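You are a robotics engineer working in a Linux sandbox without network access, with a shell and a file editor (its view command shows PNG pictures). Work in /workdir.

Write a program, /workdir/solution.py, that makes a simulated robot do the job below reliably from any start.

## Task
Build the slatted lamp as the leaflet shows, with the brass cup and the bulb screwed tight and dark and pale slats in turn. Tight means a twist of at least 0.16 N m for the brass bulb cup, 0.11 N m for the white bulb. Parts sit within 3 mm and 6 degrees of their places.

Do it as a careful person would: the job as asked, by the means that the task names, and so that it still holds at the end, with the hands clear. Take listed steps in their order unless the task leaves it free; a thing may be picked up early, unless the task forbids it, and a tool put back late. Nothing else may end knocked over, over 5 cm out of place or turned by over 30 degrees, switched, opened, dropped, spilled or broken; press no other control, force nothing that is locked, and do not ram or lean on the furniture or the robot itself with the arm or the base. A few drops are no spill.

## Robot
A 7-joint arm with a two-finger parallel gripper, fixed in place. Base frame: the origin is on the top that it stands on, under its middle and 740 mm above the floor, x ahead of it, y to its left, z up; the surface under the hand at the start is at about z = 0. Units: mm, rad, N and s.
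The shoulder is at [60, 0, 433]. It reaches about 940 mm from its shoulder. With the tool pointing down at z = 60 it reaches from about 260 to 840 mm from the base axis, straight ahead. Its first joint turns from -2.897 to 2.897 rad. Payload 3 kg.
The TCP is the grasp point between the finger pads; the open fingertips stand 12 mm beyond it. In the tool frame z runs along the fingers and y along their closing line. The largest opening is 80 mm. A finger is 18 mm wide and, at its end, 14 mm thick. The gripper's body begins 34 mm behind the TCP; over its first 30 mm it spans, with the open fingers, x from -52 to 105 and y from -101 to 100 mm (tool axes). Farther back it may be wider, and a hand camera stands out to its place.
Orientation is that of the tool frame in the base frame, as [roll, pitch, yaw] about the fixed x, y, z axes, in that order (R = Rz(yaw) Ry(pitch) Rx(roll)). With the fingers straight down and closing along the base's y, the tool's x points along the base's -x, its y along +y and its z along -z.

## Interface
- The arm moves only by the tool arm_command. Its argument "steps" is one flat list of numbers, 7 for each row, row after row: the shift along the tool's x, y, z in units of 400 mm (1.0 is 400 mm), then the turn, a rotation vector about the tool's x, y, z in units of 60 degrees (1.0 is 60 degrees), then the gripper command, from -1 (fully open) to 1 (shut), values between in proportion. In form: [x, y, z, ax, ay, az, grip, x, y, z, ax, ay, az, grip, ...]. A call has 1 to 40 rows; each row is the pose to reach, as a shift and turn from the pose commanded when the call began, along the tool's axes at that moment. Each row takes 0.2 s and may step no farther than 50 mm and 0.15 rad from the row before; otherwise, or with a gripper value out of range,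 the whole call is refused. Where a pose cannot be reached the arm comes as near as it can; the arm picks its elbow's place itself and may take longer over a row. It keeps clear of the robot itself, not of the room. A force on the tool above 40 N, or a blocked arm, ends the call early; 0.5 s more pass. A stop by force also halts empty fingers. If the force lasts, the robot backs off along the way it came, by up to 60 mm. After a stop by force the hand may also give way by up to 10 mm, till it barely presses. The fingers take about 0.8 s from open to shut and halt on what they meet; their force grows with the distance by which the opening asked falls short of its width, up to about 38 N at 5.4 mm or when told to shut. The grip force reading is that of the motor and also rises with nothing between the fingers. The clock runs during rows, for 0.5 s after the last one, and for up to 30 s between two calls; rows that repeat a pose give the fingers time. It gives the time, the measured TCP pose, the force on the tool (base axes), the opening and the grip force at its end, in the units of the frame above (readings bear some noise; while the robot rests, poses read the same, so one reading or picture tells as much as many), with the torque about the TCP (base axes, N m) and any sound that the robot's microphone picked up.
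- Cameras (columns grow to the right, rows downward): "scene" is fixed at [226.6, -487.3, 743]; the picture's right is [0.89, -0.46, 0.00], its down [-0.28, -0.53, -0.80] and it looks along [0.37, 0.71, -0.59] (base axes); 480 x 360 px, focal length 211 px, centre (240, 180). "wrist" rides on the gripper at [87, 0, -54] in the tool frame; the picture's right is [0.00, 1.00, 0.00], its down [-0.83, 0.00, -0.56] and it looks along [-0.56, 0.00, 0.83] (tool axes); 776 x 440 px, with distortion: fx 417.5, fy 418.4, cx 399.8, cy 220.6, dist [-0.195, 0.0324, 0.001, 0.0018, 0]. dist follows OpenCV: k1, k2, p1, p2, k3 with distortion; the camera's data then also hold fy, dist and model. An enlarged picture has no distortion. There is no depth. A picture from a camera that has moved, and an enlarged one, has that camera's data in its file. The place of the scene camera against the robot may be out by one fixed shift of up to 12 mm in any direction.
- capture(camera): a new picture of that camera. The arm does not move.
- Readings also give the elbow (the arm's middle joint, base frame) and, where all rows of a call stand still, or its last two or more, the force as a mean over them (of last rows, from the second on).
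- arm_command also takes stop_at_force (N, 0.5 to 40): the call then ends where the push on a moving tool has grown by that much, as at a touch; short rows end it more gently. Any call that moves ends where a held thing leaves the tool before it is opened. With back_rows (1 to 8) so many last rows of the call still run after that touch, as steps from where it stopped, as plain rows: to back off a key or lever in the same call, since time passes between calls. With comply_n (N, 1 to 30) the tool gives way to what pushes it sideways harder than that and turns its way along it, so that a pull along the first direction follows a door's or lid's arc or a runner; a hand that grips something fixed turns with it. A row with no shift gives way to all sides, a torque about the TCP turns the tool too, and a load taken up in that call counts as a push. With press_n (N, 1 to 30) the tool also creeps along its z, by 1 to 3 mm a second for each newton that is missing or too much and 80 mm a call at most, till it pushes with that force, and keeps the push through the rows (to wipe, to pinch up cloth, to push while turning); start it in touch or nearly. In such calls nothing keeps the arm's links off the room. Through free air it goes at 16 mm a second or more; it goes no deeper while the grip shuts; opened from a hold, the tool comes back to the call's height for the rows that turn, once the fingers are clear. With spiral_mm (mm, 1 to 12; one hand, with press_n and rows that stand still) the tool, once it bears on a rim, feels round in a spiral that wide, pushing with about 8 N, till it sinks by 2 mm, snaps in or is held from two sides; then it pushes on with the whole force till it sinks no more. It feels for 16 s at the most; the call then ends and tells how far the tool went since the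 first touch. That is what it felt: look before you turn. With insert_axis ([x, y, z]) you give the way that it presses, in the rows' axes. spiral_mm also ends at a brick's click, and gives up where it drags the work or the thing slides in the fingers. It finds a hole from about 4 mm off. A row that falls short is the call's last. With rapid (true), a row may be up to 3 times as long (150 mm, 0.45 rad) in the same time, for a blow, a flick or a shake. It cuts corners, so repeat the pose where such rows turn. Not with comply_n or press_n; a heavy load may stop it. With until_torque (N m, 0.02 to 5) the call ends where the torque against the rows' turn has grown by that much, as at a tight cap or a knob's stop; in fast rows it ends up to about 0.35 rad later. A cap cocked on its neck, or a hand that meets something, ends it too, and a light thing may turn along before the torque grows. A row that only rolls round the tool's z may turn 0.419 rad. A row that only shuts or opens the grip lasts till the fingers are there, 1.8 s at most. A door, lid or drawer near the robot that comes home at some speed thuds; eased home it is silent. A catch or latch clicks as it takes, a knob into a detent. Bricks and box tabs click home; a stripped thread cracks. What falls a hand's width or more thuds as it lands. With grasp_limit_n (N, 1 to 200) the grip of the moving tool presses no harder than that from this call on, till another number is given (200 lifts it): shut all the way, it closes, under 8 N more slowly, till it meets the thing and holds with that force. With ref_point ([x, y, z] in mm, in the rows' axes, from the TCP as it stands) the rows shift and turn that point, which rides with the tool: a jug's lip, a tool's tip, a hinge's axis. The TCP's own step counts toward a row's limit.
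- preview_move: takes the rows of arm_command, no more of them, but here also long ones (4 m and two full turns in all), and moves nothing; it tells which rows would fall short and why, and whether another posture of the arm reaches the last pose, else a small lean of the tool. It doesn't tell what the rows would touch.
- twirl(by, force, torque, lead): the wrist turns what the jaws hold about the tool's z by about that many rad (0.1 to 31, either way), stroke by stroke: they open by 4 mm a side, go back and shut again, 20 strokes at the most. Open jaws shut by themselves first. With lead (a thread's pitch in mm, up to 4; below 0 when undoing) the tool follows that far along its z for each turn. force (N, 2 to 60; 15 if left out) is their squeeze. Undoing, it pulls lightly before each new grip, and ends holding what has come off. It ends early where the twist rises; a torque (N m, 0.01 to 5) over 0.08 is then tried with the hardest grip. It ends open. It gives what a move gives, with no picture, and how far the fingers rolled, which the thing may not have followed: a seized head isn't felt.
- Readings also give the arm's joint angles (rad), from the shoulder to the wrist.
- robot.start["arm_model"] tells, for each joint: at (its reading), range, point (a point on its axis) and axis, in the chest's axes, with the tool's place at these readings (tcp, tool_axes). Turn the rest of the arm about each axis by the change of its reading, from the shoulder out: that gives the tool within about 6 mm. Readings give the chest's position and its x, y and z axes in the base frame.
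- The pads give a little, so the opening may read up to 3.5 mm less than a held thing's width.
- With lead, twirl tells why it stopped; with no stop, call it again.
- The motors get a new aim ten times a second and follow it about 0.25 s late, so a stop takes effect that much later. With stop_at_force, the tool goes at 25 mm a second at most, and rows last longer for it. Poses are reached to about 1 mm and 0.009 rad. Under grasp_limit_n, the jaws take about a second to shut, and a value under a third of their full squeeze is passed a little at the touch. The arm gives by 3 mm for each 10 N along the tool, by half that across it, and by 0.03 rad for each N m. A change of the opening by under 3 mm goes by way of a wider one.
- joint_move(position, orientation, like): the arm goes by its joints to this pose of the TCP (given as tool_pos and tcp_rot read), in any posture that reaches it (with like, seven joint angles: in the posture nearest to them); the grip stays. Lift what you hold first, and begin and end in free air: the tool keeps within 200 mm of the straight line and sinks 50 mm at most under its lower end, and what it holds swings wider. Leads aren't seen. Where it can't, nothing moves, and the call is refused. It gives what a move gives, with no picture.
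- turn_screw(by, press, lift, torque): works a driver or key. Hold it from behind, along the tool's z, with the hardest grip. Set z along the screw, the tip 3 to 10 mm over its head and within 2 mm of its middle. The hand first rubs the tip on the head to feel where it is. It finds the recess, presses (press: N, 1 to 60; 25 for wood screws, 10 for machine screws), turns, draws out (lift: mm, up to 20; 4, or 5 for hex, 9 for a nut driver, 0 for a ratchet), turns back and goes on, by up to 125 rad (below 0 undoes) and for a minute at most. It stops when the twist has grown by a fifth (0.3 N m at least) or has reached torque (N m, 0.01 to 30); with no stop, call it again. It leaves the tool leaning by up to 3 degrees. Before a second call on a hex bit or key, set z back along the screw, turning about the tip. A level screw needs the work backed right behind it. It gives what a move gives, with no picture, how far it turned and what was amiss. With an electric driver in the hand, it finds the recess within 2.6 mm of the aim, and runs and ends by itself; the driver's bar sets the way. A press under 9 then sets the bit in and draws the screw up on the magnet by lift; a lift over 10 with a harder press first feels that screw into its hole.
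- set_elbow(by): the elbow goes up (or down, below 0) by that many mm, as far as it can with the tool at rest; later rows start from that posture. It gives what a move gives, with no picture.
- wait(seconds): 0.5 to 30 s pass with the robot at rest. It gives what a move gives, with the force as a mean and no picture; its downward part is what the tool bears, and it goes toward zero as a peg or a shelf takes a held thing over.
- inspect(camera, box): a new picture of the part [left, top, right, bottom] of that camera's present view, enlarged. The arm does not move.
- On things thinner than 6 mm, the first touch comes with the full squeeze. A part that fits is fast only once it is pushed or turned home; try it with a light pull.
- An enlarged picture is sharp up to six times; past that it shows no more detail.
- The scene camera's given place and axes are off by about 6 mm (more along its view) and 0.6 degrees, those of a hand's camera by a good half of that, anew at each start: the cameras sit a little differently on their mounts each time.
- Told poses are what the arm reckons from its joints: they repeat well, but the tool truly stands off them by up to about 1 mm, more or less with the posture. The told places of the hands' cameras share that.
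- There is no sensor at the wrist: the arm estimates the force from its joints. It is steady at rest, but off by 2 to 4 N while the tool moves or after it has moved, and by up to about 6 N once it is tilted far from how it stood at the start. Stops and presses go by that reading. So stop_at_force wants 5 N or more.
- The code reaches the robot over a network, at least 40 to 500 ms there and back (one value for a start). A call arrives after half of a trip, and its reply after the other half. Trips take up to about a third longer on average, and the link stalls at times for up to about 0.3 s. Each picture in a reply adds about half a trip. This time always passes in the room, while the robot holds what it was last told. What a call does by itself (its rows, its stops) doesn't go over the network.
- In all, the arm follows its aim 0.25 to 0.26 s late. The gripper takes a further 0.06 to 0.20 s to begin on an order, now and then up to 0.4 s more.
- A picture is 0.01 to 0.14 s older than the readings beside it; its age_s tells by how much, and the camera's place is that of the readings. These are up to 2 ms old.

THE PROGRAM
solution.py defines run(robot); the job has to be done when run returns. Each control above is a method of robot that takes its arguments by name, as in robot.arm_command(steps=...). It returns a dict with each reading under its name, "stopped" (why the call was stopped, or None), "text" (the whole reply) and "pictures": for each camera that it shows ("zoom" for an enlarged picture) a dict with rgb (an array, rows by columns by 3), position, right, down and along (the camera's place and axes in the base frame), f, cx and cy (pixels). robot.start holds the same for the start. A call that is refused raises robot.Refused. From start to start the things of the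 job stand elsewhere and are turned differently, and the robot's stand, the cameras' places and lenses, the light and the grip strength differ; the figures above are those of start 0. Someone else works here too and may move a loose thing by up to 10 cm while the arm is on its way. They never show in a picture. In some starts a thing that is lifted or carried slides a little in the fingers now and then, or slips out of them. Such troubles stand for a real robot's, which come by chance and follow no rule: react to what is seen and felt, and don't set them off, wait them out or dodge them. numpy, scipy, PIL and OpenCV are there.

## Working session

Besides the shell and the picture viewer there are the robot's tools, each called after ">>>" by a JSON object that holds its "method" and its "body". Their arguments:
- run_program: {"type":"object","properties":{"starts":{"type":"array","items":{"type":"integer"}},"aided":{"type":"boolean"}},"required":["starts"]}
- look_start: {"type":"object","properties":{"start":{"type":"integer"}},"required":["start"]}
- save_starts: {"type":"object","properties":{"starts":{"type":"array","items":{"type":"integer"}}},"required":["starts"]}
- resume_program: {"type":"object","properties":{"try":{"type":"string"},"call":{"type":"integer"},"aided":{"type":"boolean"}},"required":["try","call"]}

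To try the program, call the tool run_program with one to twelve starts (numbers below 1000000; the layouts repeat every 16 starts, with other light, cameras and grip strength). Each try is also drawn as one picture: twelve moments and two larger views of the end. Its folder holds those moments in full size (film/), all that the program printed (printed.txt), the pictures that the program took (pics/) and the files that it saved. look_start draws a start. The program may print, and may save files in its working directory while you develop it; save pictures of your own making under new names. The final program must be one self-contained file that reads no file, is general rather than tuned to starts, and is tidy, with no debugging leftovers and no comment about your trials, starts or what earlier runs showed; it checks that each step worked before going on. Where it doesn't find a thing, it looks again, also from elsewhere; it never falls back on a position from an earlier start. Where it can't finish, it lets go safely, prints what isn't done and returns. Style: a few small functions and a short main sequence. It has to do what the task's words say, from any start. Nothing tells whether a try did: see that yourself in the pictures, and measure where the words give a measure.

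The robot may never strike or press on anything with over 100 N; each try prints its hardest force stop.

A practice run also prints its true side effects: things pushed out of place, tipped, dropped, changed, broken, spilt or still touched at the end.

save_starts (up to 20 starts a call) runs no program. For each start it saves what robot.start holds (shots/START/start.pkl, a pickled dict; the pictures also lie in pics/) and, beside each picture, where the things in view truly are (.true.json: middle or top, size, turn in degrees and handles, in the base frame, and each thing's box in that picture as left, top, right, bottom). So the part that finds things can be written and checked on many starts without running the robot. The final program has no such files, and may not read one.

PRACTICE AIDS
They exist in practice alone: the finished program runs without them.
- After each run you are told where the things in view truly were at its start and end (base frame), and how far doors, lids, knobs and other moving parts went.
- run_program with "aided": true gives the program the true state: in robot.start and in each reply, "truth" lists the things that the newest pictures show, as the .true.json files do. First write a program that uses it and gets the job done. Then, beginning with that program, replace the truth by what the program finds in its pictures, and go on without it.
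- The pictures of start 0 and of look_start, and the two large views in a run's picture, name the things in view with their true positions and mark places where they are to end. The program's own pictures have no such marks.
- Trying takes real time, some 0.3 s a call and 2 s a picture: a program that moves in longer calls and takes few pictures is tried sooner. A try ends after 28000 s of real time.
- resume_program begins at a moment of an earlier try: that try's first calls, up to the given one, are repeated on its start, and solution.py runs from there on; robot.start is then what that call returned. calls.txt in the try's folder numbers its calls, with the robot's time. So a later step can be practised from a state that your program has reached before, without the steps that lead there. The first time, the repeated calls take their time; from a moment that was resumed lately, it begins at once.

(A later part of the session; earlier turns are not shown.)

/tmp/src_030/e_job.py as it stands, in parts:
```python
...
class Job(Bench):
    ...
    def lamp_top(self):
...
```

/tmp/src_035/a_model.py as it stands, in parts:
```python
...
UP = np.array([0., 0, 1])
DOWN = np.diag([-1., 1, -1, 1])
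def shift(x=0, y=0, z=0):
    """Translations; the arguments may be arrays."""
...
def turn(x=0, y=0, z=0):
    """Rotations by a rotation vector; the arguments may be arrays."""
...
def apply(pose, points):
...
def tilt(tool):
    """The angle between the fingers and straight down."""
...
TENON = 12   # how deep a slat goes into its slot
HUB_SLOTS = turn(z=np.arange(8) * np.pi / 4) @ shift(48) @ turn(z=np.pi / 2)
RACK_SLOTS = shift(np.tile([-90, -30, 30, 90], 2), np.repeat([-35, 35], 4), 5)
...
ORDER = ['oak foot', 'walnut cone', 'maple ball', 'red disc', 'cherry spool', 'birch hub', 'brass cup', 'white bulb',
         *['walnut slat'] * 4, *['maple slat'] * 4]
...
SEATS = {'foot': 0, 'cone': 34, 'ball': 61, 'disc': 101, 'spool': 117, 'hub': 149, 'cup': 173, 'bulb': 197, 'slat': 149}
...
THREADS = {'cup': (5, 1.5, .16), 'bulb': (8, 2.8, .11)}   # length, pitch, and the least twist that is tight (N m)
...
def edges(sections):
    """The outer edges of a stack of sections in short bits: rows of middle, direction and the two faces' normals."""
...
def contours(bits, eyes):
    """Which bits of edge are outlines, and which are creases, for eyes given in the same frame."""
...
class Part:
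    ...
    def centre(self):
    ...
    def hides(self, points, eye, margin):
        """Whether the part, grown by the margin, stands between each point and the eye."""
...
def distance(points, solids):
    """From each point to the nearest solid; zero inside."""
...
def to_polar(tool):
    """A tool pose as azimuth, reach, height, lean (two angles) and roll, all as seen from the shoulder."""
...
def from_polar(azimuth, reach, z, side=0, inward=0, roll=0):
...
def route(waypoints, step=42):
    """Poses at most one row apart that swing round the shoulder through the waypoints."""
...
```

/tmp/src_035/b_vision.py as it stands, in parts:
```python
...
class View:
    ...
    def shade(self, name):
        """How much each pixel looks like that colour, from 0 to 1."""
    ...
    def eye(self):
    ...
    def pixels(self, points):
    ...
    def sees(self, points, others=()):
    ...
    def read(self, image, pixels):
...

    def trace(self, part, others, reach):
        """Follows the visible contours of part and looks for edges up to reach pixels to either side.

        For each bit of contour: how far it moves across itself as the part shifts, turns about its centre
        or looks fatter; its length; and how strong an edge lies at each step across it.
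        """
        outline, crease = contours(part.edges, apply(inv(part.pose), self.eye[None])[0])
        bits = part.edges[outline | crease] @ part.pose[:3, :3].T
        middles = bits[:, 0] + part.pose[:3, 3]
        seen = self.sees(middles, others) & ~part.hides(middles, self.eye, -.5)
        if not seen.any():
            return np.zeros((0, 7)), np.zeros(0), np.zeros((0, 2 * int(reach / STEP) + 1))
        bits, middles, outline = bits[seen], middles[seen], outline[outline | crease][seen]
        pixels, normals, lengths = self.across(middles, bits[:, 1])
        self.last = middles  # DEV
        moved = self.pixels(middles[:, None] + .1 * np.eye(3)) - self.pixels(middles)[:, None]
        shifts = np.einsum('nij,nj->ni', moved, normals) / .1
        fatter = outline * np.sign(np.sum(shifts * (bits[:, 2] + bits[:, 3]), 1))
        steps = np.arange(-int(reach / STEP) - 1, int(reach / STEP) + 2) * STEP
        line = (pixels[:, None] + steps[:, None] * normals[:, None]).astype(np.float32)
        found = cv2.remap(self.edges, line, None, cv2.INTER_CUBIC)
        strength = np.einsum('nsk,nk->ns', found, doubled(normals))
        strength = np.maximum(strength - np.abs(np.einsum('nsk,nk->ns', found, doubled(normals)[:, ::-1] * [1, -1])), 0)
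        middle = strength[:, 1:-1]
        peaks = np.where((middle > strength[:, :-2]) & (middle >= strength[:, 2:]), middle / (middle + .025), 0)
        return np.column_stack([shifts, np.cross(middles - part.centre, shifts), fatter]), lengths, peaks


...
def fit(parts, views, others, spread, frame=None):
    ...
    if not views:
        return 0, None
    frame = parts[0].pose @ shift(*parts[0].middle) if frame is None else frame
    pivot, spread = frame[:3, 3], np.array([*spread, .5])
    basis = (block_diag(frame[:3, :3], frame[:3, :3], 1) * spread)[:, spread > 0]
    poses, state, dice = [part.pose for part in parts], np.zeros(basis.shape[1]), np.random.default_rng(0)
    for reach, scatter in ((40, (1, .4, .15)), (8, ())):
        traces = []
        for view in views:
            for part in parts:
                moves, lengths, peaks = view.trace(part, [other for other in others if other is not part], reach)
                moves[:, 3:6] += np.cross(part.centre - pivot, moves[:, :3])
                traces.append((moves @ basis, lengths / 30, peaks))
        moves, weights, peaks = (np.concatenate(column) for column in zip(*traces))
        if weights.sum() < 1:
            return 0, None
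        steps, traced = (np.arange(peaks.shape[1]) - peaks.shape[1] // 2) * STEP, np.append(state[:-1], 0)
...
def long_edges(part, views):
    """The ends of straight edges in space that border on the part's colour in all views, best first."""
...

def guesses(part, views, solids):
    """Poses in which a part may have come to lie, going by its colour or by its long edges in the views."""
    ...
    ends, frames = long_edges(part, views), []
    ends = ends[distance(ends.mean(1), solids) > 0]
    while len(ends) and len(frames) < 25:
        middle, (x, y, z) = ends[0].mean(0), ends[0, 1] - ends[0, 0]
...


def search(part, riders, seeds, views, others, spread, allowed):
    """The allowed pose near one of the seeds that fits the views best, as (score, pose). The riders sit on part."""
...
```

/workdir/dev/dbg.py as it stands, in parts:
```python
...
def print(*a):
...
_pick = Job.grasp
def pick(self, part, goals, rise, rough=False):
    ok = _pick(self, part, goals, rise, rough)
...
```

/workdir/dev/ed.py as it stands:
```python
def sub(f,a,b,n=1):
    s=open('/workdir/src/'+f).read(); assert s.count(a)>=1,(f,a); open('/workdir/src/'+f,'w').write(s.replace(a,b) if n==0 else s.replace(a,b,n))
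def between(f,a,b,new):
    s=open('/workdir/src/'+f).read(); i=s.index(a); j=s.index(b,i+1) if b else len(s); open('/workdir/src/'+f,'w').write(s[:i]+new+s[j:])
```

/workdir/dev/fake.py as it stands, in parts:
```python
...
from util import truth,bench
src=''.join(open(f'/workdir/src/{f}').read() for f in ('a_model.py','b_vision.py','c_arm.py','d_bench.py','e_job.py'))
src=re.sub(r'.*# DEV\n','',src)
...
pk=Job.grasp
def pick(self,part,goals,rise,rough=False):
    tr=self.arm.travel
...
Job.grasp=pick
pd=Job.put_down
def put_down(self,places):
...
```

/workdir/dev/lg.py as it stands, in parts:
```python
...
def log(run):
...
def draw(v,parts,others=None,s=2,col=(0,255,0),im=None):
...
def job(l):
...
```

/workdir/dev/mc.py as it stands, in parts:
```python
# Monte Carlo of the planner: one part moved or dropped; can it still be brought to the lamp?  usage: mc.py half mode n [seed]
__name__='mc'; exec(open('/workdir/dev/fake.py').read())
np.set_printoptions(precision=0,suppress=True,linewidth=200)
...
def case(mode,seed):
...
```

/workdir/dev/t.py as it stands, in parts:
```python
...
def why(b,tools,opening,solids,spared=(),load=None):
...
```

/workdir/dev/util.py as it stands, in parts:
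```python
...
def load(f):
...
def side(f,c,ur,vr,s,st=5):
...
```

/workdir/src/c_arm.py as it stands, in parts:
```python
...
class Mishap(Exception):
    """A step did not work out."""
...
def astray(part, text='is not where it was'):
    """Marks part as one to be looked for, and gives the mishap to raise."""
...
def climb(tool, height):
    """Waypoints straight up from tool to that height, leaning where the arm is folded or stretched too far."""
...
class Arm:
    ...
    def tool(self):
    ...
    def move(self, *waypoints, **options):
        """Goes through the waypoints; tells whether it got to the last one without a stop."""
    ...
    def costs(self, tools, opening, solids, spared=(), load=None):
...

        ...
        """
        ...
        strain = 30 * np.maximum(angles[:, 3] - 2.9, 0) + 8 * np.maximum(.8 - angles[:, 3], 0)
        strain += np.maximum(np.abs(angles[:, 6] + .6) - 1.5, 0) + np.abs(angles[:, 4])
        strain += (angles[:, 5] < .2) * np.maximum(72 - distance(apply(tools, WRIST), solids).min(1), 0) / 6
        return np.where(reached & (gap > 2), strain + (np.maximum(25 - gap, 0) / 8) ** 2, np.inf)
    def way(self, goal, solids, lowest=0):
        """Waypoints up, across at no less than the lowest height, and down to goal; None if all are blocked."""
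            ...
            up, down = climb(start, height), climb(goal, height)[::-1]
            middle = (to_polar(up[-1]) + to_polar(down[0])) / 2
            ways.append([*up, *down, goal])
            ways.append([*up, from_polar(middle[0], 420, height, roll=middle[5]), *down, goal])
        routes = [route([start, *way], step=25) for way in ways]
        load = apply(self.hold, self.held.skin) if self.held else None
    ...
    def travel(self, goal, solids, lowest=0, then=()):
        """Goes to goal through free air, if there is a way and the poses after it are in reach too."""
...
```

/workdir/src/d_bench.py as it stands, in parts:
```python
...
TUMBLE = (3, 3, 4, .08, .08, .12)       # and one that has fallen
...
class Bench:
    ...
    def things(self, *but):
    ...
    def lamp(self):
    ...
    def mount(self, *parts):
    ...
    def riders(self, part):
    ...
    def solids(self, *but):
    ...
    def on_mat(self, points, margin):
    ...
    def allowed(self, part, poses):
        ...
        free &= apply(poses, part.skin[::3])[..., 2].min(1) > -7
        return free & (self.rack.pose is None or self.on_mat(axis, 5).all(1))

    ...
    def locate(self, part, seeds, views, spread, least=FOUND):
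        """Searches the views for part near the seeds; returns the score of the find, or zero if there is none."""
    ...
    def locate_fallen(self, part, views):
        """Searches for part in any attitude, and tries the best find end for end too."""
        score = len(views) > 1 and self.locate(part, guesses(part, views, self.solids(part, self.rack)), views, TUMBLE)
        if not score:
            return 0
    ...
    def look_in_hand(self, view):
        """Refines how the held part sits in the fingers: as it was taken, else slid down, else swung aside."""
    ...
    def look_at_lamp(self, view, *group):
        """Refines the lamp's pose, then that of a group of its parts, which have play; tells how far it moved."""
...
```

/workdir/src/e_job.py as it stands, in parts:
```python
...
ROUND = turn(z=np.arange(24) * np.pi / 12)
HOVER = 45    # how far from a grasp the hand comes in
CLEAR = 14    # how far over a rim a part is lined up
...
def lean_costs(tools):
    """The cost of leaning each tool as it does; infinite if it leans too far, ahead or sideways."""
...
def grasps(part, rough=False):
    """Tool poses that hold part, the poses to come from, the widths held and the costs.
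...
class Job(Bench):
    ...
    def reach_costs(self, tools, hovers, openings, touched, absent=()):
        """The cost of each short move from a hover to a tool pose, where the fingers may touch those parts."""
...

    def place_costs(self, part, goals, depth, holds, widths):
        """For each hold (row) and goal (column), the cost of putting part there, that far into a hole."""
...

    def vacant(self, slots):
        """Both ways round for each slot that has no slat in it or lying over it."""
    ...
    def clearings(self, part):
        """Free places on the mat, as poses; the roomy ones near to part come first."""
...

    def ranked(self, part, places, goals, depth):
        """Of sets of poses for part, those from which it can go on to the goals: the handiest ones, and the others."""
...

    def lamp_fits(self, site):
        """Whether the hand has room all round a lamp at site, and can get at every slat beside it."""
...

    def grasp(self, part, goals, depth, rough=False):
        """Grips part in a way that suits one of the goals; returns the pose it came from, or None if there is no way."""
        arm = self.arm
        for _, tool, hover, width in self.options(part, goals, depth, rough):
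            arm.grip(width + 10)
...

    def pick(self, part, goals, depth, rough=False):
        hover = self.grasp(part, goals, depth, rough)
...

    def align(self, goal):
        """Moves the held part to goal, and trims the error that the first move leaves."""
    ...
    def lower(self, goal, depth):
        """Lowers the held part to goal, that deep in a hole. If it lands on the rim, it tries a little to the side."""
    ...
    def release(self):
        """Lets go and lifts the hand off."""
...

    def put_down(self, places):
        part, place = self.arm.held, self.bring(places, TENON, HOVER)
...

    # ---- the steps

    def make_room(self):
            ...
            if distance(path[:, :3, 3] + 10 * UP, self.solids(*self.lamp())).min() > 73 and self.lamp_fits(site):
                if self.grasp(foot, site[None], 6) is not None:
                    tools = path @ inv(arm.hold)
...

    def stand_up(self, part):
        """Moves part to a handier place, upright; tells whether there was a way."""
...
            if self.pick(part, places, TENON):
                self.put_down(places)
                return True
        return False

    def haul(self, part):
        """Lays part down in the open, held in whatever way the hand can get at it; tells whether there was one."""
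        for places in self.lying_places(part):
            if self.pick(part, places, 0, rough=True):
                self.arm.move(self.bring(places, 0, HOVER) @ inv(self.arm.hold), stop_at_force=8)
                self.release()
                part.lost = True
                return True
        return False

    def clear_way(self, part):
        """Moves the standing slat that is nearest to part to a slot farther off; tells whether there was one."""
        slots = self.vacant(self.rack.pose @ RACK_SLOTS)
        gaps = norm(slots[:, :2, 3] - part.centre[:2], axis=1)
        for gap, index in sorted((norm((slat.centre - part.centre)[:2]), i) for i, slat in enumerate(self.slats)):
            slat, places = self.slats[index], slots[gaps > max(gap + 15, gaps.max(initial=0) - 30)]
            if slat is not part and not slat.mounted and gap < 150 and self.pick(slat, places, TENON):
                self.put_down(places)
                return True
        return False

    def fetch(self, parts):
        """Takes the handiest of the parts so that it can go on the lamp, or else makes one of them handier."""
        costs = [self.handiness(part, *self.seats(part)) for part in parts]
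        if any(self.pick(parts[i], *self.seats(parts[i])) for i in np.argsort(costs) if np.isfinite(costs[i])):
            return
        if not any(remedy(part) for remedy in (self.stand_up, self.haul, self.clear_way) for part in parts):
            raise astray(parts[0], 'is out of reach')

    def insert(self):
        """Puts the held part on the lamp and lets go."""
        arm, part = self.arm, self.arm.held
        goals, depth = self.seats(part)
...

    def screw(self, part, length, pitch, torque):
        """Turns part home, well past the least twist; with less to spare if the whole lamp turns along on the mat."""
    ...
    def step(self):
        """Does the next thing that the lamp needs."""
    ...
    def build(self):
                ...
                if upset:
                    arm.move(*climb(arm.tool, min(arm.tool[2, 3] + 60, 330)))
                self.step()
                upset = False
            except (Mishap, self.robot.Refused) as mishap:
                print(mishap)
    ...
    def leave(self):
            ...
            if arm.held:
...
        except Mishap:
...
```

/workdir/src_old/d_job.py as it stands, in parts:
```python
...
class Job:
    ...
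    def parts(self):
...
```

```bash
cd /workdir && python3 - <<'E'
exec(open('dev/ed.py').read())
between('e_job.py','    def place_costs','    def vacant','''    def headroom(self, goals):
        """How far over each goal a part is brought first: over the lamp's top if the goal is on the lamp."""
        return np.where(goals[:, 2, 3] > 25, self.lamp_top() + 2 * CLEAR - goals[:, 2, 3], HOVER)

    def place_costs(self, part, goals, holds, widths):
        """For each hold (row) and goal (column), the cost of putting part there."""
        tools = goals @ inv(holds)[:, None]
        hovers, costs = shift(z=self.headroom(goals)) @ tools, lean_costs(tools)
        some = np.isfinite(costs)
        core = [other for other in self.lamp() if other.round and part is not self.foot]
        costs[some] += self.reach_costs(tools[some], hovers[some], (widths + 8)[some.nonzero()[0]],
                                        core, [part, *self.riders(part)])
        return costs

    def options(self, part, goals, rough=False):
        """The grasps (cost, tool, hover, width) with which part can be put at one of the goals, best first."""
        tools, hovers, widths, costs = grasps(part, rough)
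        holds = inv(tools) @ part.pose
        costs = costs + lean_costs(goals @ inv(holds)[:, None]).min(1, initial=np.inf)
        some = np.isfinite(costs)
        costs[some] += self.reach_costs(tools[some], hovers[some], widths[some] + 10, [part])
        best = np.argsort(costs)[:min(16, np.isfinite(costs).sum())]
        costs = costs[best] + self.place_costs(part, goals, holds[best], widths[best]).min(1, initial=np.inf)
        return [(cost, tools[i], hovers[i], widths[i]) for cost, i in sorted(zip(costs, best)) if np.isfinite(cost)]

    def handiness(self, part, goals):
        return min((option[0] for option in self.options(part, goals)), default=np.inf)

    def base(self, part):
        """What part goes onto."""
        return {'slat': self.hub, 'bulb': self.cup}.get(part.kind, self.foot)

    def seats(self, part):
        """The poses at which part is let go on the lamp."""
        base = self.base(part)
        if part.kind == 'slat':
            return self.vacant(base.pose @ HUB_SLOTS[int(part.colour == 'maple')::2])
        height = max(SEATS[part.kind] + THREADS.get(part.kind, [0])[0], 160 - part.holds[0])
        return shift(*base.pose[:2, 3], height) @ ROUND

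''')
between('e_job.py','    def ranked','    def lamp_fits','''    def ranked(self, part, places, goals):
        """Of sets of poses for part, those from which it can go on to the goals: the handiest ones, and the others."""
        pose, costs = part.pose, np.zeros(len(places))
        for index, place in enumerate(places):
            part.pose = place[0]
            costs[index] = self.handiness(part, goals)
        part.pose, best = pose, costs < costs.min(initial=np.inf) + 5
        return places[best].reshape(-1, 4, 4), places[np.isfinite(costs) & ~best].reshape(-1, 4, 4)

    def standing_places(self, part):
        """Where part can be put down upright, on its way to the lamp."""
        slots = self.vacant(self.rack.pose @ RACK_SLOTS).reshape(2, -1, 4, 4).swapaxes(0, 1)
        return self.ranked(part, self.clearings(part)[:40:8, None] @ ROUND if part.round else slots, self.seats(part))

    def open_places(self, part, attitudes):
        """Sets of poses with part on the open mat in those attitudes, a set for each of some spots and headings."""
        attitudes = shift(z=-apply(attitudes, part.points)[..., 2].min(1)) @ attitudes
        centred = shift(*-apply(attitudes, part.middle[None])[:, 0, :2].T) @ attitudes
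        return (self.clearings(part)[:36:12, None] @ ROUND[::3]).reshape(-1, 1, 4, 4) @ centred

    def lying_places(self, part):
        """Where part can be laid down, to be stood up next. A slat held on edge is let go leaning, to fall flat."""
        rolls = ROUND[::6] if part.round else turn(z=np.radians([90, 270, 20, 200]))
        goals = np.concatenate([self.seats(part), *(places[::4 if part.round else 1] for places in self.standing_places(part))])
        return self.ranked(part, self.open_places(part, turn(y=np.pi / 2) @ rolls), goals)

''')
sub('e_job.py',"def grasp(self, part, goals, depth, rough=False):","def grasp(self, part, goals, rough=False):")
sub('e_job.py',"self.options(part, goals, depth, rough)","self.options(part, goals, rough)")
between('e_job.py','    def pick','    def align','''    def pick(self, part, goals, rough=False):
        hover = self.grasp(part, goals, rough)
        if hover is not None:
            self.arm.move(shift(z=8) @ self.arm.tool, hover)
        return hover is not None

    def bring(self, goals):
        """Carries the held part to over the handiest goal, and returns that goal."""
        arm = self.arm
        costs = self.place_costs(arm.held, goals, arm.hold[None], np.array([arm.reply['width']]))[0]
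        tools = goals @ inv(arm.hold)
        hovers = shift(z=self.headroom(goals)) @ tools
        for index in np.flatnonzero(np.isfinite(costs)):
            costs[index] += .4 * abs(to_polar(tools[index])[5] - to_polar(arm.tool)[5])
        for index in np.argsort(costs)[:min(6, np.isfinite(costs).sum())]:
            if arm.travel(hovers[index], self.solids(), hovers[index, 2, 3], [tools[index]]):
                return goals[index]
        raise Mishap(f'there is no way to bring the {arm.held.name} to its place')

''')
between('e_job.py','    def put_down','    # ---- the steps','''    def stand(self, places):
        """Stands the held part at one of the places."""
        part, place = self.arm.held, self.bring(places)
        self.look_in_hand(self.view())
        self.lower(place, TENON)
        self.release()
        part.pose = place

    def lay(self, places):
        """Lowers the held part at one of the places till it touches, and leaves it to be looked for."""
        arm, part = self.arm, self.arm.held
        arm.move(self.bring(places) @ inv(arm.hold), stop_at_force=8)
        self.release()
        part.lost = True

    def unload(self):
        """Frees the hand: stands its part somewhere, or else lays it down as it is."""
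        part = self.arm.held
        try:
            self.stand(np.concatenate(self.standing_places(part)))
        except Mishap:
            if self.arm.held:
                self.lay(np.concatenate(self.open_places(part, part.pose[None])))

''')
sub('e_job.py',"self.grasp(foot, site[None], 6)","self.grasp(foot, site[None])")
between('e_job.py','    def stand_up','    def screw','''    def stand_up(self, part):
        """Moves part to a handier place, upright; tells whether there was a way."""
        for places in self.standing_places(part):
            if self.pick(part, places):
                self.stand(places)
                return True
        return False

    def haul(self, part):
        """Lays part down in the open, held in whatever way the hand can get at it; tells whether there was one."""
        if self.options(part, self.open_places(part, part.pose[None])[:8, 0], rough=True):
            for places in self.lying_places(part):
                if self.pick(part, places, rough=True):
                    self.lay(places)
                    return True
        return False

    def clear_way(self, part):
        """Moves the standing slat that is nearest to part to a slot farther off; tells whether there was one."""
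        slots = self.vacant(self.rack.pose @ RACK_SLOTS)
        gaps = norm(slots[:, :2, 3] - part.centre[:2], axis=1)
        for gap, index in sorted((norm((slat.centre - part.centre)[:2]), i) for i, slat in enumerate(self.slats)):
            slat, places = self.slats[index], slots[gaps > max(gap + 15, gaps.max(initial=0) - 30)]
            if slat is not part and not slat.mounted and gap < 150 and self.pick(slat, places):
                self.stand(places)
                return True
        return False

    def fetch(self, parts):
        """Takes the handiest of the parts so that it can go on the lamp, or else makes one of them handier."""
        costs = [self.handiness(part, self.seats(part)) for part in parts]
        if any(self.pick(parts[i], self.seats(parts[i])) for i in np.argsort(costs) if np.isfinite(costs[i])):
            return
        if not any(remedy(part) for remedy in (self.stand_up, self.haul, self.clear_way) for part in parts):
            raise astray(parts[0], 'is out of reach')

    def insert(self):
        """Puts the held part on the lamp and lets go."""
        arm, part = self.arm, self.arm.held
        goal = self.bring(self.seats(part))
        depth = self.lamp_top() - goal[2, 3] if part.round else TENON
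        try:
            for look in range(5):
                view = self.view()
                moved = self.look_at_lamp(view, self.base(part), *(slat for slat in self.slats if slat.mounted))
                self.look_in_hand(view)
                goal = min(self.seats(part), key=lambda seat: norm(seat - goal))
                if look and moved < 1:
                    break
                arm.move(shift(z=depth + CLEAR) @ goal @ inv(arm.hold))
            self.lower(goal, depth)
        except Mishap:
            if arm.held:   # what slips out right over its seat may well fall home, and is looked for there first
                raise
        part.lost, part.pose = False, shift(z=SEATS[part.kind] - goal[2, 3]) @ goal
        self.mount(part)
        self.release()

''')
sub('e_job.py','''                    arm.move(*climb(arm.tool, min(arm.tool[2, 3] + 60, 330)))
''','''                    arm.move(*climb(arm.tool, min(arm.tool[2, 3] + 60, 330)))
                    if arm.held and not self.foot.lost:
                        self.unload()
''')
sub('e_job.py',"self.put_down(self.standing_places(arm.held)[0])","self.unload()")
sub('c_arm.py','''            middle = (to_polar(up[-1]) + to_polar(down[0])) / 2
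            ways.append([*up, *down, goal])
            ways.append([*up, from_polar(middle[0], 420, height, roll=middle[5]), *down, goal])
''','''            azimuth, *_, roll = (to_polar(start) + to_polar(goal)) / 2
            upright = climb(from_polar(*to_polar(start)[:3], roll=to_polar(start)[5]), height)[-1]
            ways.append([*up, *down, goal])
            ways.append([up[0], upright, from_polar(azimuth, 420, height, roll=roll), *down, goal])
''')
E
python3 - <<'E'
s=open('/workdir/dev/fake.py').read()
s=s.replace("goals,rise,rough","goals,rough").replace("Job.put_down","Job.stand")
open('/workdir/dev/fake.py','w').write(s)
s=open('/workdir/dev/dbg.py').read()
s=s.replace("goals, rise, rough","goals, rough")
open('/workdir/dev/dbg.py','w').write(s)
E
time bash dev/par.sh dev/mc.py drop 40,92,32,38,7,23
```

```text
FAIL 40 L 8 walnut slat flat [ 383. -203.   21.] r 382 15s w! w! R w[r426 t0 w40] w[r657 t32 w30] <there is no way to bring the walnut slat>
ok   32 L 14 red disc lie [ 386. -246.   25.] r 408 57s di! di! R di di[r474 t32 w50]
ok   7 L 15 walnut slat flat [ 347. -176.    4.] r 336 15s w! w! R w[r361 t32 w40] w[r492 t48 w30]
ok   92 L 7 walnut slat flat [ 344. -316.   21.] r 424 12s w! w! R w[r397 t16 w40] w[r370 t40 w30]
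ok   38 L 3 walnut slat flat [257.  45.   4.] r 202 12s w! w! R w[r253 t32 w40] w[r644 t40 w30]
ok   23 L 0 walnut slat edge [514.  11.  15.] r 454 18s w! w! R w w[r668 t32 w30] ->329 w
real	1m31.932s
user	2m14.651s
sys	0m4.312s
```

```bash
cd /workdir && python3 - <<'E'
exec(open('dev/ed.py').read())
between('c_arm.py','''        start, ways = self.tool, []''','''        routes = [route''','''        start, ways = self.tool, []
        azimuth, *_, roll = (to_polar(start) + to_polar(goal)) / 2
        eased = from_polar(*to_polar(start)[:3], roll=np.clip(to_polar(start)[5], -1.8, 3.3))
        for rise in (0, 50, 110, 180, 280):
            height = max(start[2, 3], goal[2, 3], lowest) + rise
            up, down = climb(start, height), climb(goal, height)[::-1]
            ways.append([*up, *down, goal])
            ways.append([up[0], climb(eased, height)[-1], from_polar(azimuth, 420, height, roll=roll), *down, goal])
''')
E
export OMP_NUM_THREADS=1 OPENBLAS_NUM_THREADS=1; python3 dev/mc.py 0 drop 40,40; (timeout 3000 python3 dev/mc.py 0 drop 116:900 > /tmp/mc_a.txt 2>&1 &) ; sleep 1
```

```text
FAIL 40 L 8 walnut slat flat [ 383. -203.   21.] r 382 15s w! w! R w[r426 t0 w40] w[r657 t32 w30] <there is no way to bring the walnut slat>
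```

```bash
cd /workdir && cat > dev/t2.py <<'E'
import sys; sys.argv=sys.argv[:1]
exec(open('/workdir/dev/t.py').read())
i,f,b,p,att=case('drop',40)
try:
    for _ in range(6): b.step()
except Mishap as e: print(e)
arm=b.arm; goals=b.seats(p); c=b.place_costs(p,goals,arm.hold[None],np.array([30]))[0]
T=shift(z=156)@goals[np.argmin(c)]@inv(arm.hold)
start=arm.tool; azimuth, *_, roll = (to_polar(start) + to_polar(T)) / 2
eased = from_polar(*to_polar(start)[:3], roll=np.clip(to_polar(start)[5], -1.8, 3.3)); height=407
t=route([start,climb(start,height)[0],climb(eased, height)[-1], from_polar(azimuth, 420, height, roll=roll),T],25)
for x,y in zip(t,zip(*why(b,t,30,b.solids()))): print(to_polar(x),*y,apply(x@arm.hold,p.skin)[:,2].min().round(),distance(apply(x@arm.hold,p.skin),b.solids()).min().round())
E
OMP_NUM_THREADS=1 python3 dev/t2.py | cut -c1-170 | head -24
```

```text
there is no way to bring the walnut slat to its place
[ -0.73 577.54  74.45   0.37  -0.42   3.87] True [ 48.17  88.71  46.87 112.39] [-1.48  0.98  0.5   2.12 -0.88 -0.15 -3.48] 58.0 93.0
[ -0.73 577.54  86.95   0.37  -0.42   3.87] True [ 56.66 101.21  56.71 112.39] [-1.5   0.95  0.52  2.14 -0.85 -0.13 -3.5 ] 70.0 93.0
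[ -0.73 577.54 111.57   0.34  -0.38   3.83] True [ 79.07 128.46  78.57 115.94] [-1.52  0.86  0.57  2.2  -0.71 -0.07 -3.55] 90.0 94.0
[ -0.73 577.54 136.18   0.32  -0.35   3.78] True [106.19 155.74  82.55 124.71] [-1.53  0.78  0.62  2.23 -0.62  0.   -3.55] 111.0 95.0
[ -0.73 577.54 160.8    0.29  -0.32   3.74] True [134.92 182.01  82.07 136.94] [-1.54  0.7   0.67  2.26 -0.52  0.08 -3.55] 131.0 97.0
[ -0.73 577.54 185.42   0.26  -0.29   3.7 ] True [164.56 206.87  81.74 148.74] [-1.55  0.62  0.7   2.27 -0.42  0.16 -3.55] 152.0 100.0
[ -0.73 577.54 210.04   0.23  -0.26   3.65] False [169.85 231.99  81.56 148.85] [-1.55  0.54  0.73  2.28 -0.32  0.24 -3.55] 172.0 104.0
[ -0.73 577.54 234.66   0.2   -0.22   3.61] False [172.53 257.38  81.55 149.02] [-1.52  0.45  0.73  2.27 -0.21  0.33 -3.56] 192.0 108.0
[ -0.73 577.54 259.28   0.17  -0.19   3.56] False [174.09 283.03  81.7  149.26] [-1.41  0.35  0.65  2.26 -0.06  0.42 -3.6 ] 213.0 113.0
[ -0.73 577.54 283.9    0.14  -0.16   3.52] False [178.06 308.94  82.01 149.56] [-1.15  0.25  0.41  2.23  0.1   0.53 -3.64] 234.0 119.0
[ -0.73 577.54 308.52   0.11  -0.13   3.48] False [183.43 335.1   82.47 149.93] [-0.91  0.2   0.16  2.2   0.15  0.63 -3.61] 255.0 126.0
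[ -0.73 577.54 333.14   0.09  -0.1    3.43] True [183.45 361.5   83.09 150.36] [-0.75  0.16  0.    2.15  0.13  0.73 -3.54] 276.0 133.0
[ -0.73 577.54 357.76   0.06  -0.06   3.39] True [180.69 388.12  83.87 150.86] [-0.74  0.14  0.    2.11  0.08  0.83 -3.45] 297.0 140.0
[ -0.73 577.54 382.38   0.03  -0.03   3.34] True [178.44 414.96  84.8  151.42] [-0.74  0.12  0.    2.05  0.04  0.94 -3.37] 318.0 142.0
[ -0.73 577.54 407.     0.     0.     3.3 ] True [176.64 442.    85.89 152.04] [-0.73  0.11 -0.    1.99 -0.    1.04 -3.3 ] 340.0 139.0
[ -0.7  563.22 407.     0.     0.     3.28] True [198.4  442.   109.62 175.91] [-0.7   0.07 -0.    2.05 -0.    1.03 -3.28] 340.0 164.0
[ -0.66 548.9  407.     0.     0.     3.25] True [200.38 442.   133.04 199.44] [-0.66  0.03 -0.    2.1  -0.    1.02 -3.25] 340.0 183.0
[ -0.63 534.58 407.     0.     0.     3.23] True [193.88 442.   156.09 222.6 ] [-0.63 -0.01 -0.    2.15 -0.    1.01 -3.23] 340.0 198.0
[ -0.59 520.25 407.     0.     0.     3.21] True [187.61 442.   178.72 245.34] [-0.59 -0.06 -0.    2.2  -0.    1.   -3.21] 340.0 215.0
[ -0.56 505.93 407.     0.     0.     3.19] True [181.6  442.   200.89 267.62] [-0.56 -0.1  -0.    2.25 -0.    0.99 -3.19] 340.0 233.0
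[ -0.53 491.61 407.     0.     0.     3.16] True [175.88 442.   222.55 281.39] [-0.53 -0.14 -0.    2.3  -0.    0.99 -3.16] 340.0 251.0
[ -0.49 477.29 407.     0.     0.     3.14] True [170.46 442.   243.67 262.62] [-0.49 -0.18 -0.    2.34 -0.    0.98 -3.14] 340.0 265.0
[ -0.46 462.97 407.     0.     0.     3.12] True [165.36 442.   230.6  244.54] [-0.46 -0.22 -0.    2.39 -0.    0.98 -3.12] 340.0 246.0
```

```bash
cd /workdir && python3 - <<'E'
exec(open('dev/ed.py').read())
sub('c_arm.py',"""        strain += np.maximum(np.abs(angles[:, 6] + .6) - 1.5, 0) + np.abs(angles[:, 4])
""","""        strain += np.interp(np.abs(angles[:, 6] + .6), (1.5, 2.55, 3), (0, 1, 8)) + np.abs(angles[:, 4])
""")
E
python3 - <<'E'
exec(open('/workdir/dev/lg.py').read())
L=log('029_start173'); l=[l for l in L if l['tag']=='fallen'][-1]; print({k:(type(v) if k in('truth','things','tool') else v) for k,v in l.items()}); print([(t[0],t[1] if len(t)>2 else '', t[-1] is not None) for t in l.get('things',[])])
E
sed -n 1,60p dev/vz.py | cut -c1-260
```

```text
{'tag': 'fallen', 'part': 'walnut slat', 'clock': 577.0, 'tool': <class 'numpy.ndarray'>, 'held': None, 'hold': array([[  0.96,   0.  ,   0.28, -28.74],
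       [ -0.  ,  -1.  ,   0.  ,  -0.45],
       [  0.28,  -0.  ,  -0.96,  98.08],
       [  0.  ,   0.  ,   0.  ,   1.  ]]), 'width': 12.4, 'truth': <class 'list'>, 'zoom': False, 'poses': [('foot', True, array([[   0.09,    1.  ,    0.  ,  417.  ],
       [  -1.  ,    0.09,    0.  , -385.  ],
       [   0.  ,    0.  ,    1.  ,    0.  ],
       [   0.  ,    0.  ,    0.  ,    1.  ]])), ('cone', False, array([[   1.,    0.,    0.,  564.],
       [   0.,    1.,    0., -263.],
       [   0.,    0.,    1.,    0.],
       [   0.,    0.,    0.,    1.]])), ('ball', False, array([[  -0.81,    0.59,    0.  ,  680.06],
       [  -0.59,   -0.81,    0.  , -264.3 ],
       [   0.  ,   -0.  ,    1.  ,   44.7 ],
       [   0.  ,    0.  ,    0.  ,    1.  ]])), ('disc', False, array([[   1.,    0.,    0.,  372.],
       [   0.,    1.,    0., -181.],
       [   0.,    0.,    1.,    0.],
       [   0.,    0.,    0.,    1.]])), ('spool', False, array([[  1.,   0.,   0., 478.],
       [  0.,   1.,   0., -35.],
       [  0.,   0.,   1.,   0.],
       [  0.,   0.,   0.,   1.]])), ('hub', False, array([[  1.,   0.,   0., 594.],
       [  0.,   1.,   0.,   0.],
       [  0.,   0.,   1.,   0.],
       [  0.,   0.,   0.,   1.]])), ('cup', False, array([[   1.,    0.,    0.,  473.],
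       [   0.,    1.,    0., -100.],
       [   0.,    0.,    1.,    0.],
       [   0.,    0.,    0.,    1.]])), ('bulb', False, array([[   1.,    0.,    0.,  517.],
       [   0.,    1.,    0., -427.],
       [   0.,    0.,    1.,    0.],
       [   0.,    0.,    0.,    1.]]))], 'rack': array([[  -1.,   -0.,    0.,  170.],
       [   0.,   -1.,    0., -290.],
       [   0.,    0.,    1.,    0.],
       [   0.,    0.,    0.,    1.]]), 'at': array([  94.8 , -175.65,   99.52]), 'file': '/workdir/runs/029_start173/pics/473_wrist.png'}
[]
exec(open('/workdir/dev/lg.py').read())
exec(open('/workdir/src/b_vision.py').read())
import time
def hand(tool,width):
    return [Part0('finger', tool @ turn(z=a) @ shift(0, width/2+9.5) @ turn(x=.13)) for a in (0,np.pi)]
import copy
_P={}
NAMES={n.split()[1]:n for n in 'oak foot,walnut cone,maple ball,red disc,cherry spool,birch hub,brass cup,white bulb,maple slat,maple rack,maple block,white leaflet,black finger'.split(',')}
def Part0(kind,pose=None):
    if kind not in _P: _P[kind]=Part(NAMES.get(kind,kind))
    p=copy.copy(_P[kind]); p.pose=pose; return p
def view(l,corr=None):
    p=load(l['file']); v=View(p,hand(l['tool'],l['width'])); v.rgb=p['rgb']
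    if corr is not None: v.camera=v.told@corr
    return v
def scene(l):
    out=[]
    for n,m,P in l['poses']:
        p=Part0(n,P); p.mounted=m; out.append(p)
    if l['rack'] is not None: out+= [Part0('rack',l['rack']),Part0('block',l['rack']@shift(-420,45))]
    return out
def draw(v,parts,others=None,s=2,col=(0,255,0),im=None):
    if im is None: im=cv2.resize(v.rgb[...,::-1],None,fx=s,fy=s,interpolation=cv2.INTER_CUBIC)
    for p in parts:
        o,c=contours(p.edges,apply(inv(p.pose),v.eye[None])[0]); b=p.edges[o|c]; P=apply(p.pose,b[:,0]); k=v.shows(v.pixels(P))
        for q in [p,*v.hand,*(others if others is not None else parts)]:
            k[k]=~q.hides(P[k],v.eye,-.5 if q is p else .7)
        for u in (v.pixels(P[k])+.5)*s-.5: cv2.circle(im,tuple(np.rint(u*4).astype(int).tolist()),3,col,-1,cv2.LINE_AA,2)
    return im
```

```bash
cd /workdir && cat > dev/srch.py <<'E'
# offline test of the search for fallen parts: srch.py half [filter]
exec(open('/workdir/dev/lg.py').read())
_print=print; print=lambda *a,**k:None
CAL=pickle.load(open('/workdir/dev/cal.pkl','rb'))
def cases():
    for run in sorted(r.split('/')[-1] for r in glob.glob('/workdir/runs/029*')):
        G={}
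        for l in log(run):
            if l['tag']=='fallen': G.setdefault(tuple(l['at']),[]).append(l)
        for n,ls in enumerate(G.values()):
            l=ls[0]; T={tuple(t['centre']):t for x in ls for t in x['truth']}.values()
            P={k:(m,p) for k,m,p in l['poses']}; things=[]
            for name in ORDER[:8]:
                k=name.split()[1]; p=P.get(k,(0,None))[1]
                t=[t for t in T if t['name'].split()[-1]==k]
                if k!='foot' and t and t[0]['tilt']>5: p=None
                things.append((name,k=='foot',p))
            for col in ('walnut','maple'):
                S=[shift(*t['centre'][:2],5)@turn(z=np.radians(t['yaw'])) for t in T if t['name']==col+' slat' and t['tilt']<4][:4]
                things+=[(col+' slat',False,p) for p in (S+[None]*4)[:4]]
            things+=[('',0,l['rack']),('',0,l['rack']@shift(-420,45)),('',0,None)]
            name=l['part']; k=[i for i,t in enumerate(things) if t[0].split()[-1:]==name.split()[-1:] and (i<8 or t[0]==name)][-1]
            things[k]=(things[k][0],False,shift(*l['at'][:2]))
            yield f'{run[9:]}.{n}',[dict(x,corr=CAL[run],things=things) for x in ls],k
    for run,spans in SPANS.items():
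        L=log(run)
        for a,b,name in spans:
            ls=L[a:b+1]; th=ls[0]['things']
            ks=[i for i,t in enumerate(th) if t[0]==name and not t[1]]
            k=max(ks,key=lambda i:norm(th[i][2][:3,:3]-np.eye(3))<1e-9 or abs(th[i][2][2,2])<.9)
            yield f'{run}:{a}',ls,k
SPANS={'035_start231':[(73,76,'maple slat'),(81,89,'maple slat'),(94,102,'maple slat'),(26,29,'cherry spool')],
 '035_start234':[(75,78,'maple slat'),(89,92,'maple slat'),(93,98,'maple slat'),(99,102,'maple slat'),(103,106,'maple slat'),(107,115,'maple slat'),(120,123,'maple slat'),(23,26,'maple ball')],
 '031_start208':[(68,71,'walnut slat'),(72,78,'walnut slat'),(43,46,'brass cup')],'031_start222':[(64,67,'walnut slat'),(22,25,'red disc')],
 '035_start230':[(39,42,'white bulb')],'035_start236':[(28,31,'red disc')]}
if __name__=='__main__':
  for n,(tag,ls,k) in enumerate(c for c in cases() if len(sys.argv)<3 or re.search(sys.argv[2],c[0]+ORDER[c[2]])):
    if n%2!=int(sys.argv[1]) and sys.argv[1]!='2': continue
    b=job(ls[0]); p=b.parts[k]; p.pose=shift(*p.centre[:2]); V=[view(l) for l in ls]; t0=time.time()
    T=[t for l in ls for t in l['truth'] if t['name'].split()[-1]==p.kind and (p.round or (t['name']==p.name and t['tilt']>=4))]
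    s=b.locate_fallen(p,V); c=apply(p.pose,UP[None]*p.height/2)[0]
    t=min(T,key=lambda t:norm(t['centre']-c)) if T else None
    e=norm(c-t['centre']) if t else 999; dt=abs(np.degrees(tilt(p.pose@DOWN))-t['tilt']) if t else 0
    _print('ok  ' if s and e<6 else 'none' if not s and not t else 'MISS' if not s else 'WRONG',tag,p.name,len(V),f'{time.time()-t0:.0f}s',round(s,2),'err',round(e,1),'dtilt',round(dt),t and (t['centre'],t['tilt']),flush=True)
E
time OMP_NUM_THREADS=1 python3 dev/srch.py 2 slat; cat /tmp/mc_a.txt | wc -l; grep -v ^ok /tmp/mc_a.txt
```

```text
ok   173.6 maple slat 3 2s 0.32 err 0.6 dtilt 0 ([278.0, -379.0, 14.0], 100)
ok   173.7 maple slat 4 4s 0.29 err 0.9 dtilt 0 ([278.0, -380.0, 14.0], 100)
ok   173.8 walnut slat 3 3s 0.28 err 1.0 dtilt 0 ([200.0, -332.0, 62.0], 8)
ok   173.9 walnut slat 2 2s 0.19 err 0.3 dtilt 0 ([200.0, -332.0, 62.0], 8)
WRONG 173.10 maple slat 3 2s 0.13 err 6.7 dtilt 0 ([97.0, -386.0, 15.0], 90)
ok   173.11 maple slat 4 4s 0.35 err 0.7 dtilt 0 ([97.0, -386.0, 15.0], 90)
ok   173.12 walnut slat 4 3s 0.29 err 1.1 dtilt 0 ([38.0, -146.0, 4.0], 90)
ok   174.7 walnut slat 3 2s 0.2 err 1.0 dtilt 0 ([175.0, -354.0, 19.0], 105)
ok   174.8 walnut slat 4 4s 0.33 err 1.2 dtilt 0 ([265.0, -381.0, 14.0], 100)
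none 174.9 maple slat 4 4s 0 err 999 dtilt 0 None
ok   174.10 walnut slat 4 3s 0.17 err 1.1 dtilt 1 ([122.0, -161.0, 50.0], 32)
ok   174.11 walnut slat 4 4s 0.26 err 1.1 dtilt 1 ([265.0, -381.0, 14.0], 100)
ok   174.12 maple slat 3 2s 0.34 err 0.8 dtilt 0 ([107.0, -375.0, 15.0], 100)
ok   174.13 maple slat 4 4s 0.27 err 0.8 dtilt 0 ([418.0, -339.0, 15.0], 90)
ok   174.14 maple slat 3 3s 0.29 err 1.1 dtilt 0 ([107.0, -375.0, 15.0], 100)
ok   175.6 walnut slat 4 3s 0.24 err 1.0 dtilt 0 ([158.0, -131.0, 15.0], 90)
MISS 175.7 maple slat 4 4s 0 err 15.1 dtilt 14 ([191.0, -268.0, 65.0], 14)
ok   175.8 walnut slat 4 4s 0.27 err 0.5 dtilt 0 ([158.0, -131.0, 15.0], 90)
ok   175.9 walnut slat 3 2s 0.2 err 0.7 dtilt 0 ([349.0, -187.0, 4.0], 90)
MISS 175.10 maple slat 4 4s 0 err 131.6 dtilt 14 ([191.0, -268.0, 65.0], 14)
MISS 175.11 maple slat 3 2s 0 err 85.4 dtilt 14 ([191.0, -268.0, 65.0], 14)
ok   175.12 maple slat 4 4s 0.26 err 1.1 dtilt 0 ([160.0, -353.0, 19.0], 104)
ok   182.7 maple slat 3 2s 0.19 err 0.7 dtilt 0 ([546.0, 168.0, 15.0], 90)
WRONG 182.8 walnut slat 3 2s 0.07 err 999 dtilt 0 None
ok   182.9 maple slat 4 3s 0.32 err 2.4 dtilt 1 ([358.0, -88.0, 4.0], 90)
ok   182.10 maple slat 4 3s 0.26 err 0.9 dtilt 1 ([358.0, -88.0, 4.0], 90)
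none 182.11 walnut slat 4 3s 0 err 999 dtilt 0 None
ok   182.12 maple slat 3 2s 0.25 err 0.7 dtilt 1 ([358.0, -88.0, 4.0], 90)
ok   182.13 walnut slat 3 2s 0.24 err 0.8 dtilt 0 ([430.0, 150.0, 62.0], 8)
WRONG 035_start231:73 maple slat 4 4s 0.14 err 293.7 dtilt 1 ([322.0, -456.0, 4.0], 90)
MISS 035_start231:81 maple slat 9 6s 0 err 298.4 dtilt 90 ([322.0, -456.0, 4.0], 90)
MISS 035_start231:94 maple slat 9 8s 0 err 298.4 dtilt 90 ([322.0, -456.0, 4.0], 90)
ok   035_start234:75 maple slat 4 5s 0.33 err 0.6 dtilt 0 ([255.0, 209.0, 20.0], 90)
MISS 035_start234:89 maple slat 4 3s 0 err 37.5 dtilt 90 ([255.0, 209.0, 20.0], 90)
MISS 035_start234:93 maple slat 6 3s 0 err 37.5 dtilt 90 ([255.0, 209.0, 20.0], 90)
ok   035_start234:99 maple slat 4 4s 0.3 err 0.4 dtilt 0 ([255.0, 209.0, 20.0], 90)
MISS 035_start234:103 maple slat 4 3s 0 err 37.5 dtilt 90 ([255.0, 209.0, 20.0], 90)
MISS 035_start234:107 maple slat 9 8s 0 err 37.5 dtilt 90 ([255.0, 209.0, 20.0], 90)
ok   035_start234:120 maple slat 4 4s 0.34 err 0.6 dtilt 0 ([255.0, 209.0, 20.0], 90)
MISS 031_start208:68 walnut slat 4 5s 0 err 109.1 dtilt 90 ([357.0, 297.0, 165.0], 90)
MISS 031_start208:72 walnut slat 7 6s 0 err 109.1 dtilt 90 ([357.0, 297.0, 165.0], 90)
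ok   031_start222:64 walnut slat 4 4s 0.23 err 1.0 dtilt 0 ([131.0, -262.0, 62.0], 8)
10
FAIL 122 L 13 maple slat flat [ 131. -374.    4.] r 381 5s m! m! <the maple slat is out of reach>
real	2m49.702s
user	2m41.257s
sys	0m6.336s
```

```bash
cd /workdir && python3 - <<'E'
exec(open('dev/ed.py').read())
between('b_vision.py','    def trace(','        if not seen.any():','''    def visible(self, part, others):
        """The bits of part's contours in sight (middle, direction, normals), and which of them are outlines."""
        outline, crease = contours(part.edges, apply(inv(part.pose), self.eye[None])[0])
        bits = part.edges[outline | crease] @ part.pose[:3, :3].T
        bits[:, 0] += part.pose[:3, 3]
        seen = self.sees(bits[:, 0], others) & ~part.hides(bits[:, 0], self.eye, -.5)
        return bits[seen], outline[outline | crease][seen]

    def discount(self, things):
        """Fades the broad edges that these things account for."""
        known = np.zeros(self.broad.shape[:2], np.uint8)
        for thing in things:
            bits = self.visible(thing, [other for other in things if other is not thing])[0]
            ends = self.pixels(bits[:, :1] + bits[:, 1:2] * [[-.5], [.5]])
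            cv2.polylines(known, np.rint(ends).astype(np.int32), False, 1, 5)
        self.broad[known > 0] *= .2

    def trace(self, part, others, reach):
        """Follows the visible contours of part and looks for edges up to reach pixels to either side.

        For each bit of contour: how far it moves across itself as the part shifts, turns about its centre
        or looks fatter; its length; and how strong an edge lies at each step across it.
        """
        bits, outline = self.visible(part, others)
''')
sub('b_vision.py','''        if not seen.any():
''','''        if not len(bits):
''')
sub('b_vision.py','''        bits, middles, outline = bits[seen], middles[seen], outline[outline | crease][seen]
''','''        middles = bits[:, 0]
''')
sub('b_vision.py','''def guesses(part, views, solids):''','''def guesses(part, views, possible):''')
sub('b_vision.py','''    ends = ends[distance(ends.mean(1), solids) > 0]
''','''    ends = ends[possible(ends.mean(1))]
''')
sub('d_bench.py','''        score = len(views) > 1 and self.locate(part, guesses(part, views, self.solids(part, self.rack)), views, TUMBLE)
''','''        for view in views:
            view.discount(self.things(part, self.arm.held, *(other for other in self.parts if other.lost)))
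        solids = self.solids(part, self.rack)
        seeds = guesses(part, views, lambda points: (distance(points, solids) > 0) & self.on_mat(points, 10))
        score = len(views) > 1 and self.locate(part, seeds, views, TUMBLE)
''')
sub('d_bench.py',"self.on_mat(axis, 5)","self.on_mat(axis, 15)")
E
time OMP_NUM_THREADS=1 python3 dev/srch.py 2 '(175.(7|10|11)|182.8|173.10|start).*slat'
```

```text
WRONG 173.10 maple slat 3 2s 0.13 err 6.7 dtilt 0 ([97.0, -386.0, 15.0], 90)
WRONG 175.7 maple slat 4 4s 0.19 err 302.2 dtilt 79 ([191.0, -268.0, 65.0], 14)
WRONG 175.10 maple slat 4 5s 0.09 err 342.6 dtilt 75 ([191.0, -268.0, 65.0], 14)
WRONG 175.11 maple slat 3 3s 0.12 err 316.6 dtilt 78 ([191.0, -268.0, 65.0], 14)
WRONG 182.8 walnut slat 3 3s 0.14 err 999 dtilt 0 None
MISS 035_start231:73 maple slat 4 3s 0 err 245.9 dtilt 90 ([322.0, -456.0, 4.0], 90)
ok   035_start231:81 maple slat 9 7s 0.17 err 3.2 dtilt 0 ([322.0, -456.0, 4.0], 90)
ok   035_start231:94 maple slat 9 10s 0.24 err 3.1 dtilt 0 ([322.0, -456.0, 4.0], 90)
ok   035_start234:75 maple slat 4 4s 0.27 err 0.6 dtilt 0 ([255.0, 209.0, 20.0], 90)
MISS 035_start234:89 maple slat 4 3s 0 err 37.5 dtilt 90 ([255.0, 209.0, 20.0], 90)
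MISS 035_start234:93 maple slat 6 2s 0 err 37.5 dtilt 90 ([255.0, 209.0, 20.0], 90)
ok   035_start234:99 maple slat 4 3s 0.26 err 0.4 dtilt 0 ([255.0, 209.0, 20.0], 90)
MISS 035_start234:103 maple slat 4 3s 0 err 37.5 dtilt 90 ([255.0, 209.0, 20.0], 90)
WRONG 035_start234:107 maple slat 9 9s 0.07 err 347.8 dtilt 1 ([255.0, 209.0, 20.0], 90)
ok   035_start234:120 maple slat 4 4s 0.29 err 0.6 dtilt 0 ([255.0, 209.0, 20.0], 90)
MISS 031_start208:68 walnut slat 4 4s 0 err 109.1 dtilt 90 ([357.0, 297.0, 165.0], 90)
MISS 031_start208:72 walnut slat 7 6s 0 err 109.1 dtilt 90 ([357.0, 297.0, 165.0], 90)
MISS 031_start222:64 walnut slat 4 3s 0 err 8.4 dtilt 8 ([131.0, -262.0, 62.0], 8)
real	1m27.588s
user	1m23.126s
sys	0m3.413s
```

```bash
cd /workdir && cat > dev/t2.py <<'E'
__name__='x'; exec(open('/workdir/dev/srch.py').read())
ims=[]
for tag,ls,k in cases():
    if tag not in sys.argv[1:]: continue
    b=job(ls[0]); p=b.parts[k]; p.pose=shift(*p.centre[:2]); V=[view(l) for l in ls]
    T=[t for l in ls for t in l['truth'] if t['name'].split()[-1]==p.kind and (p.round or (t['name']==p.name and t['tilt']>=4))]
    s=b.locate_fallen(p,V); c=np.array(T[0]['centre']) if T else p.centre
    ends=long_edges(p,V); sol=b.solids(p,b.rack); ends=ends[(distance(ends.mean(1),sol)>0)&b.on_mat(ends.mean(1),10)]
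    d=norm(ends.mean(1)-c,axis=1); _print(tag,s,p.pose[:3,3],'edges',len(ends),'near truth ranks',np.flatnonzero(d<30)[:8])
    for v in V[:3]:
        x,y=np.clip(v.pixels(c[None])[0],[110,110],[666,330]).astype(int); cut=lambda a:a[y-110:y+110,x-110:x+110]
        im=np.ascontiguousarray(v.rgb[...,::-1]); 
        if s: im=draw(v,[p],[],s=1)
        e=np.ascontiguousarray(np.uint8(np.clip(norm(np.float32(v.broad),axis=2)*400,0,255))[...,None].repeat(3,2))
        tones = (np.clip(60 * v.colour[..., 2] - 100, 0, 255), 255 * v.shade(p.colour))
        for t,col in zip(tones,((0,0,255),(0,255,0))):
            for l in cv2.createLineSegmentDetector().detect(t.astype(np.uint8))[0].reshape(-1,2,2):
                if norm(l[0]-l[1])>22: cv2.line(e,tuple(l[0].astype(int).tolist()),tuple(l[1].astype(int).tolist()),col,1)
        ims+= [cut(im),cut(e)]
    while len(ims)%6: ims.append(ims[0]*0)
cv2.imwrite('dev/a.png',np.vstack([np.hstack(ims[i:i+6]) for i in range(0,len(ims),6)]))
E
OMP_NUM_THREADS=1 python3 dev/t2.py 035_start234:89 035_start234:103 031_start222:64 175.7 031_start208:68 035_start231:73
```

```text
175.7 0.19222270484830847 [ 149.81 -567.69   71.79] edges 67541 near truth ranks [431 562 572 574 599 613 615 646]
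035_start231:73 0 [ 517.7 -317.     0. ] edges 42509 near truth ranks [140 154 155 163 167 183 208 232]
035_start234:89 0 [255.37 208.72   0.  ] edges 50258 near truth ranks [0 1 2 3 4 5 6 7]
035_start234:103 0 [255.14 209.01   0.  ] edges 48937 near truth ranks [ 3  4  5  6  7  8 10 13]
031_start208:68 0 [375.74 297.93   0.  ] edges 80513 near truth ranks [0 1 2 3 4 5 6 7]
031_start222:64 0 [ 129.49 -255.07    0.  ] edges 48444 near truth ranks [ 8  9 11 12 19 22 25 29]
```

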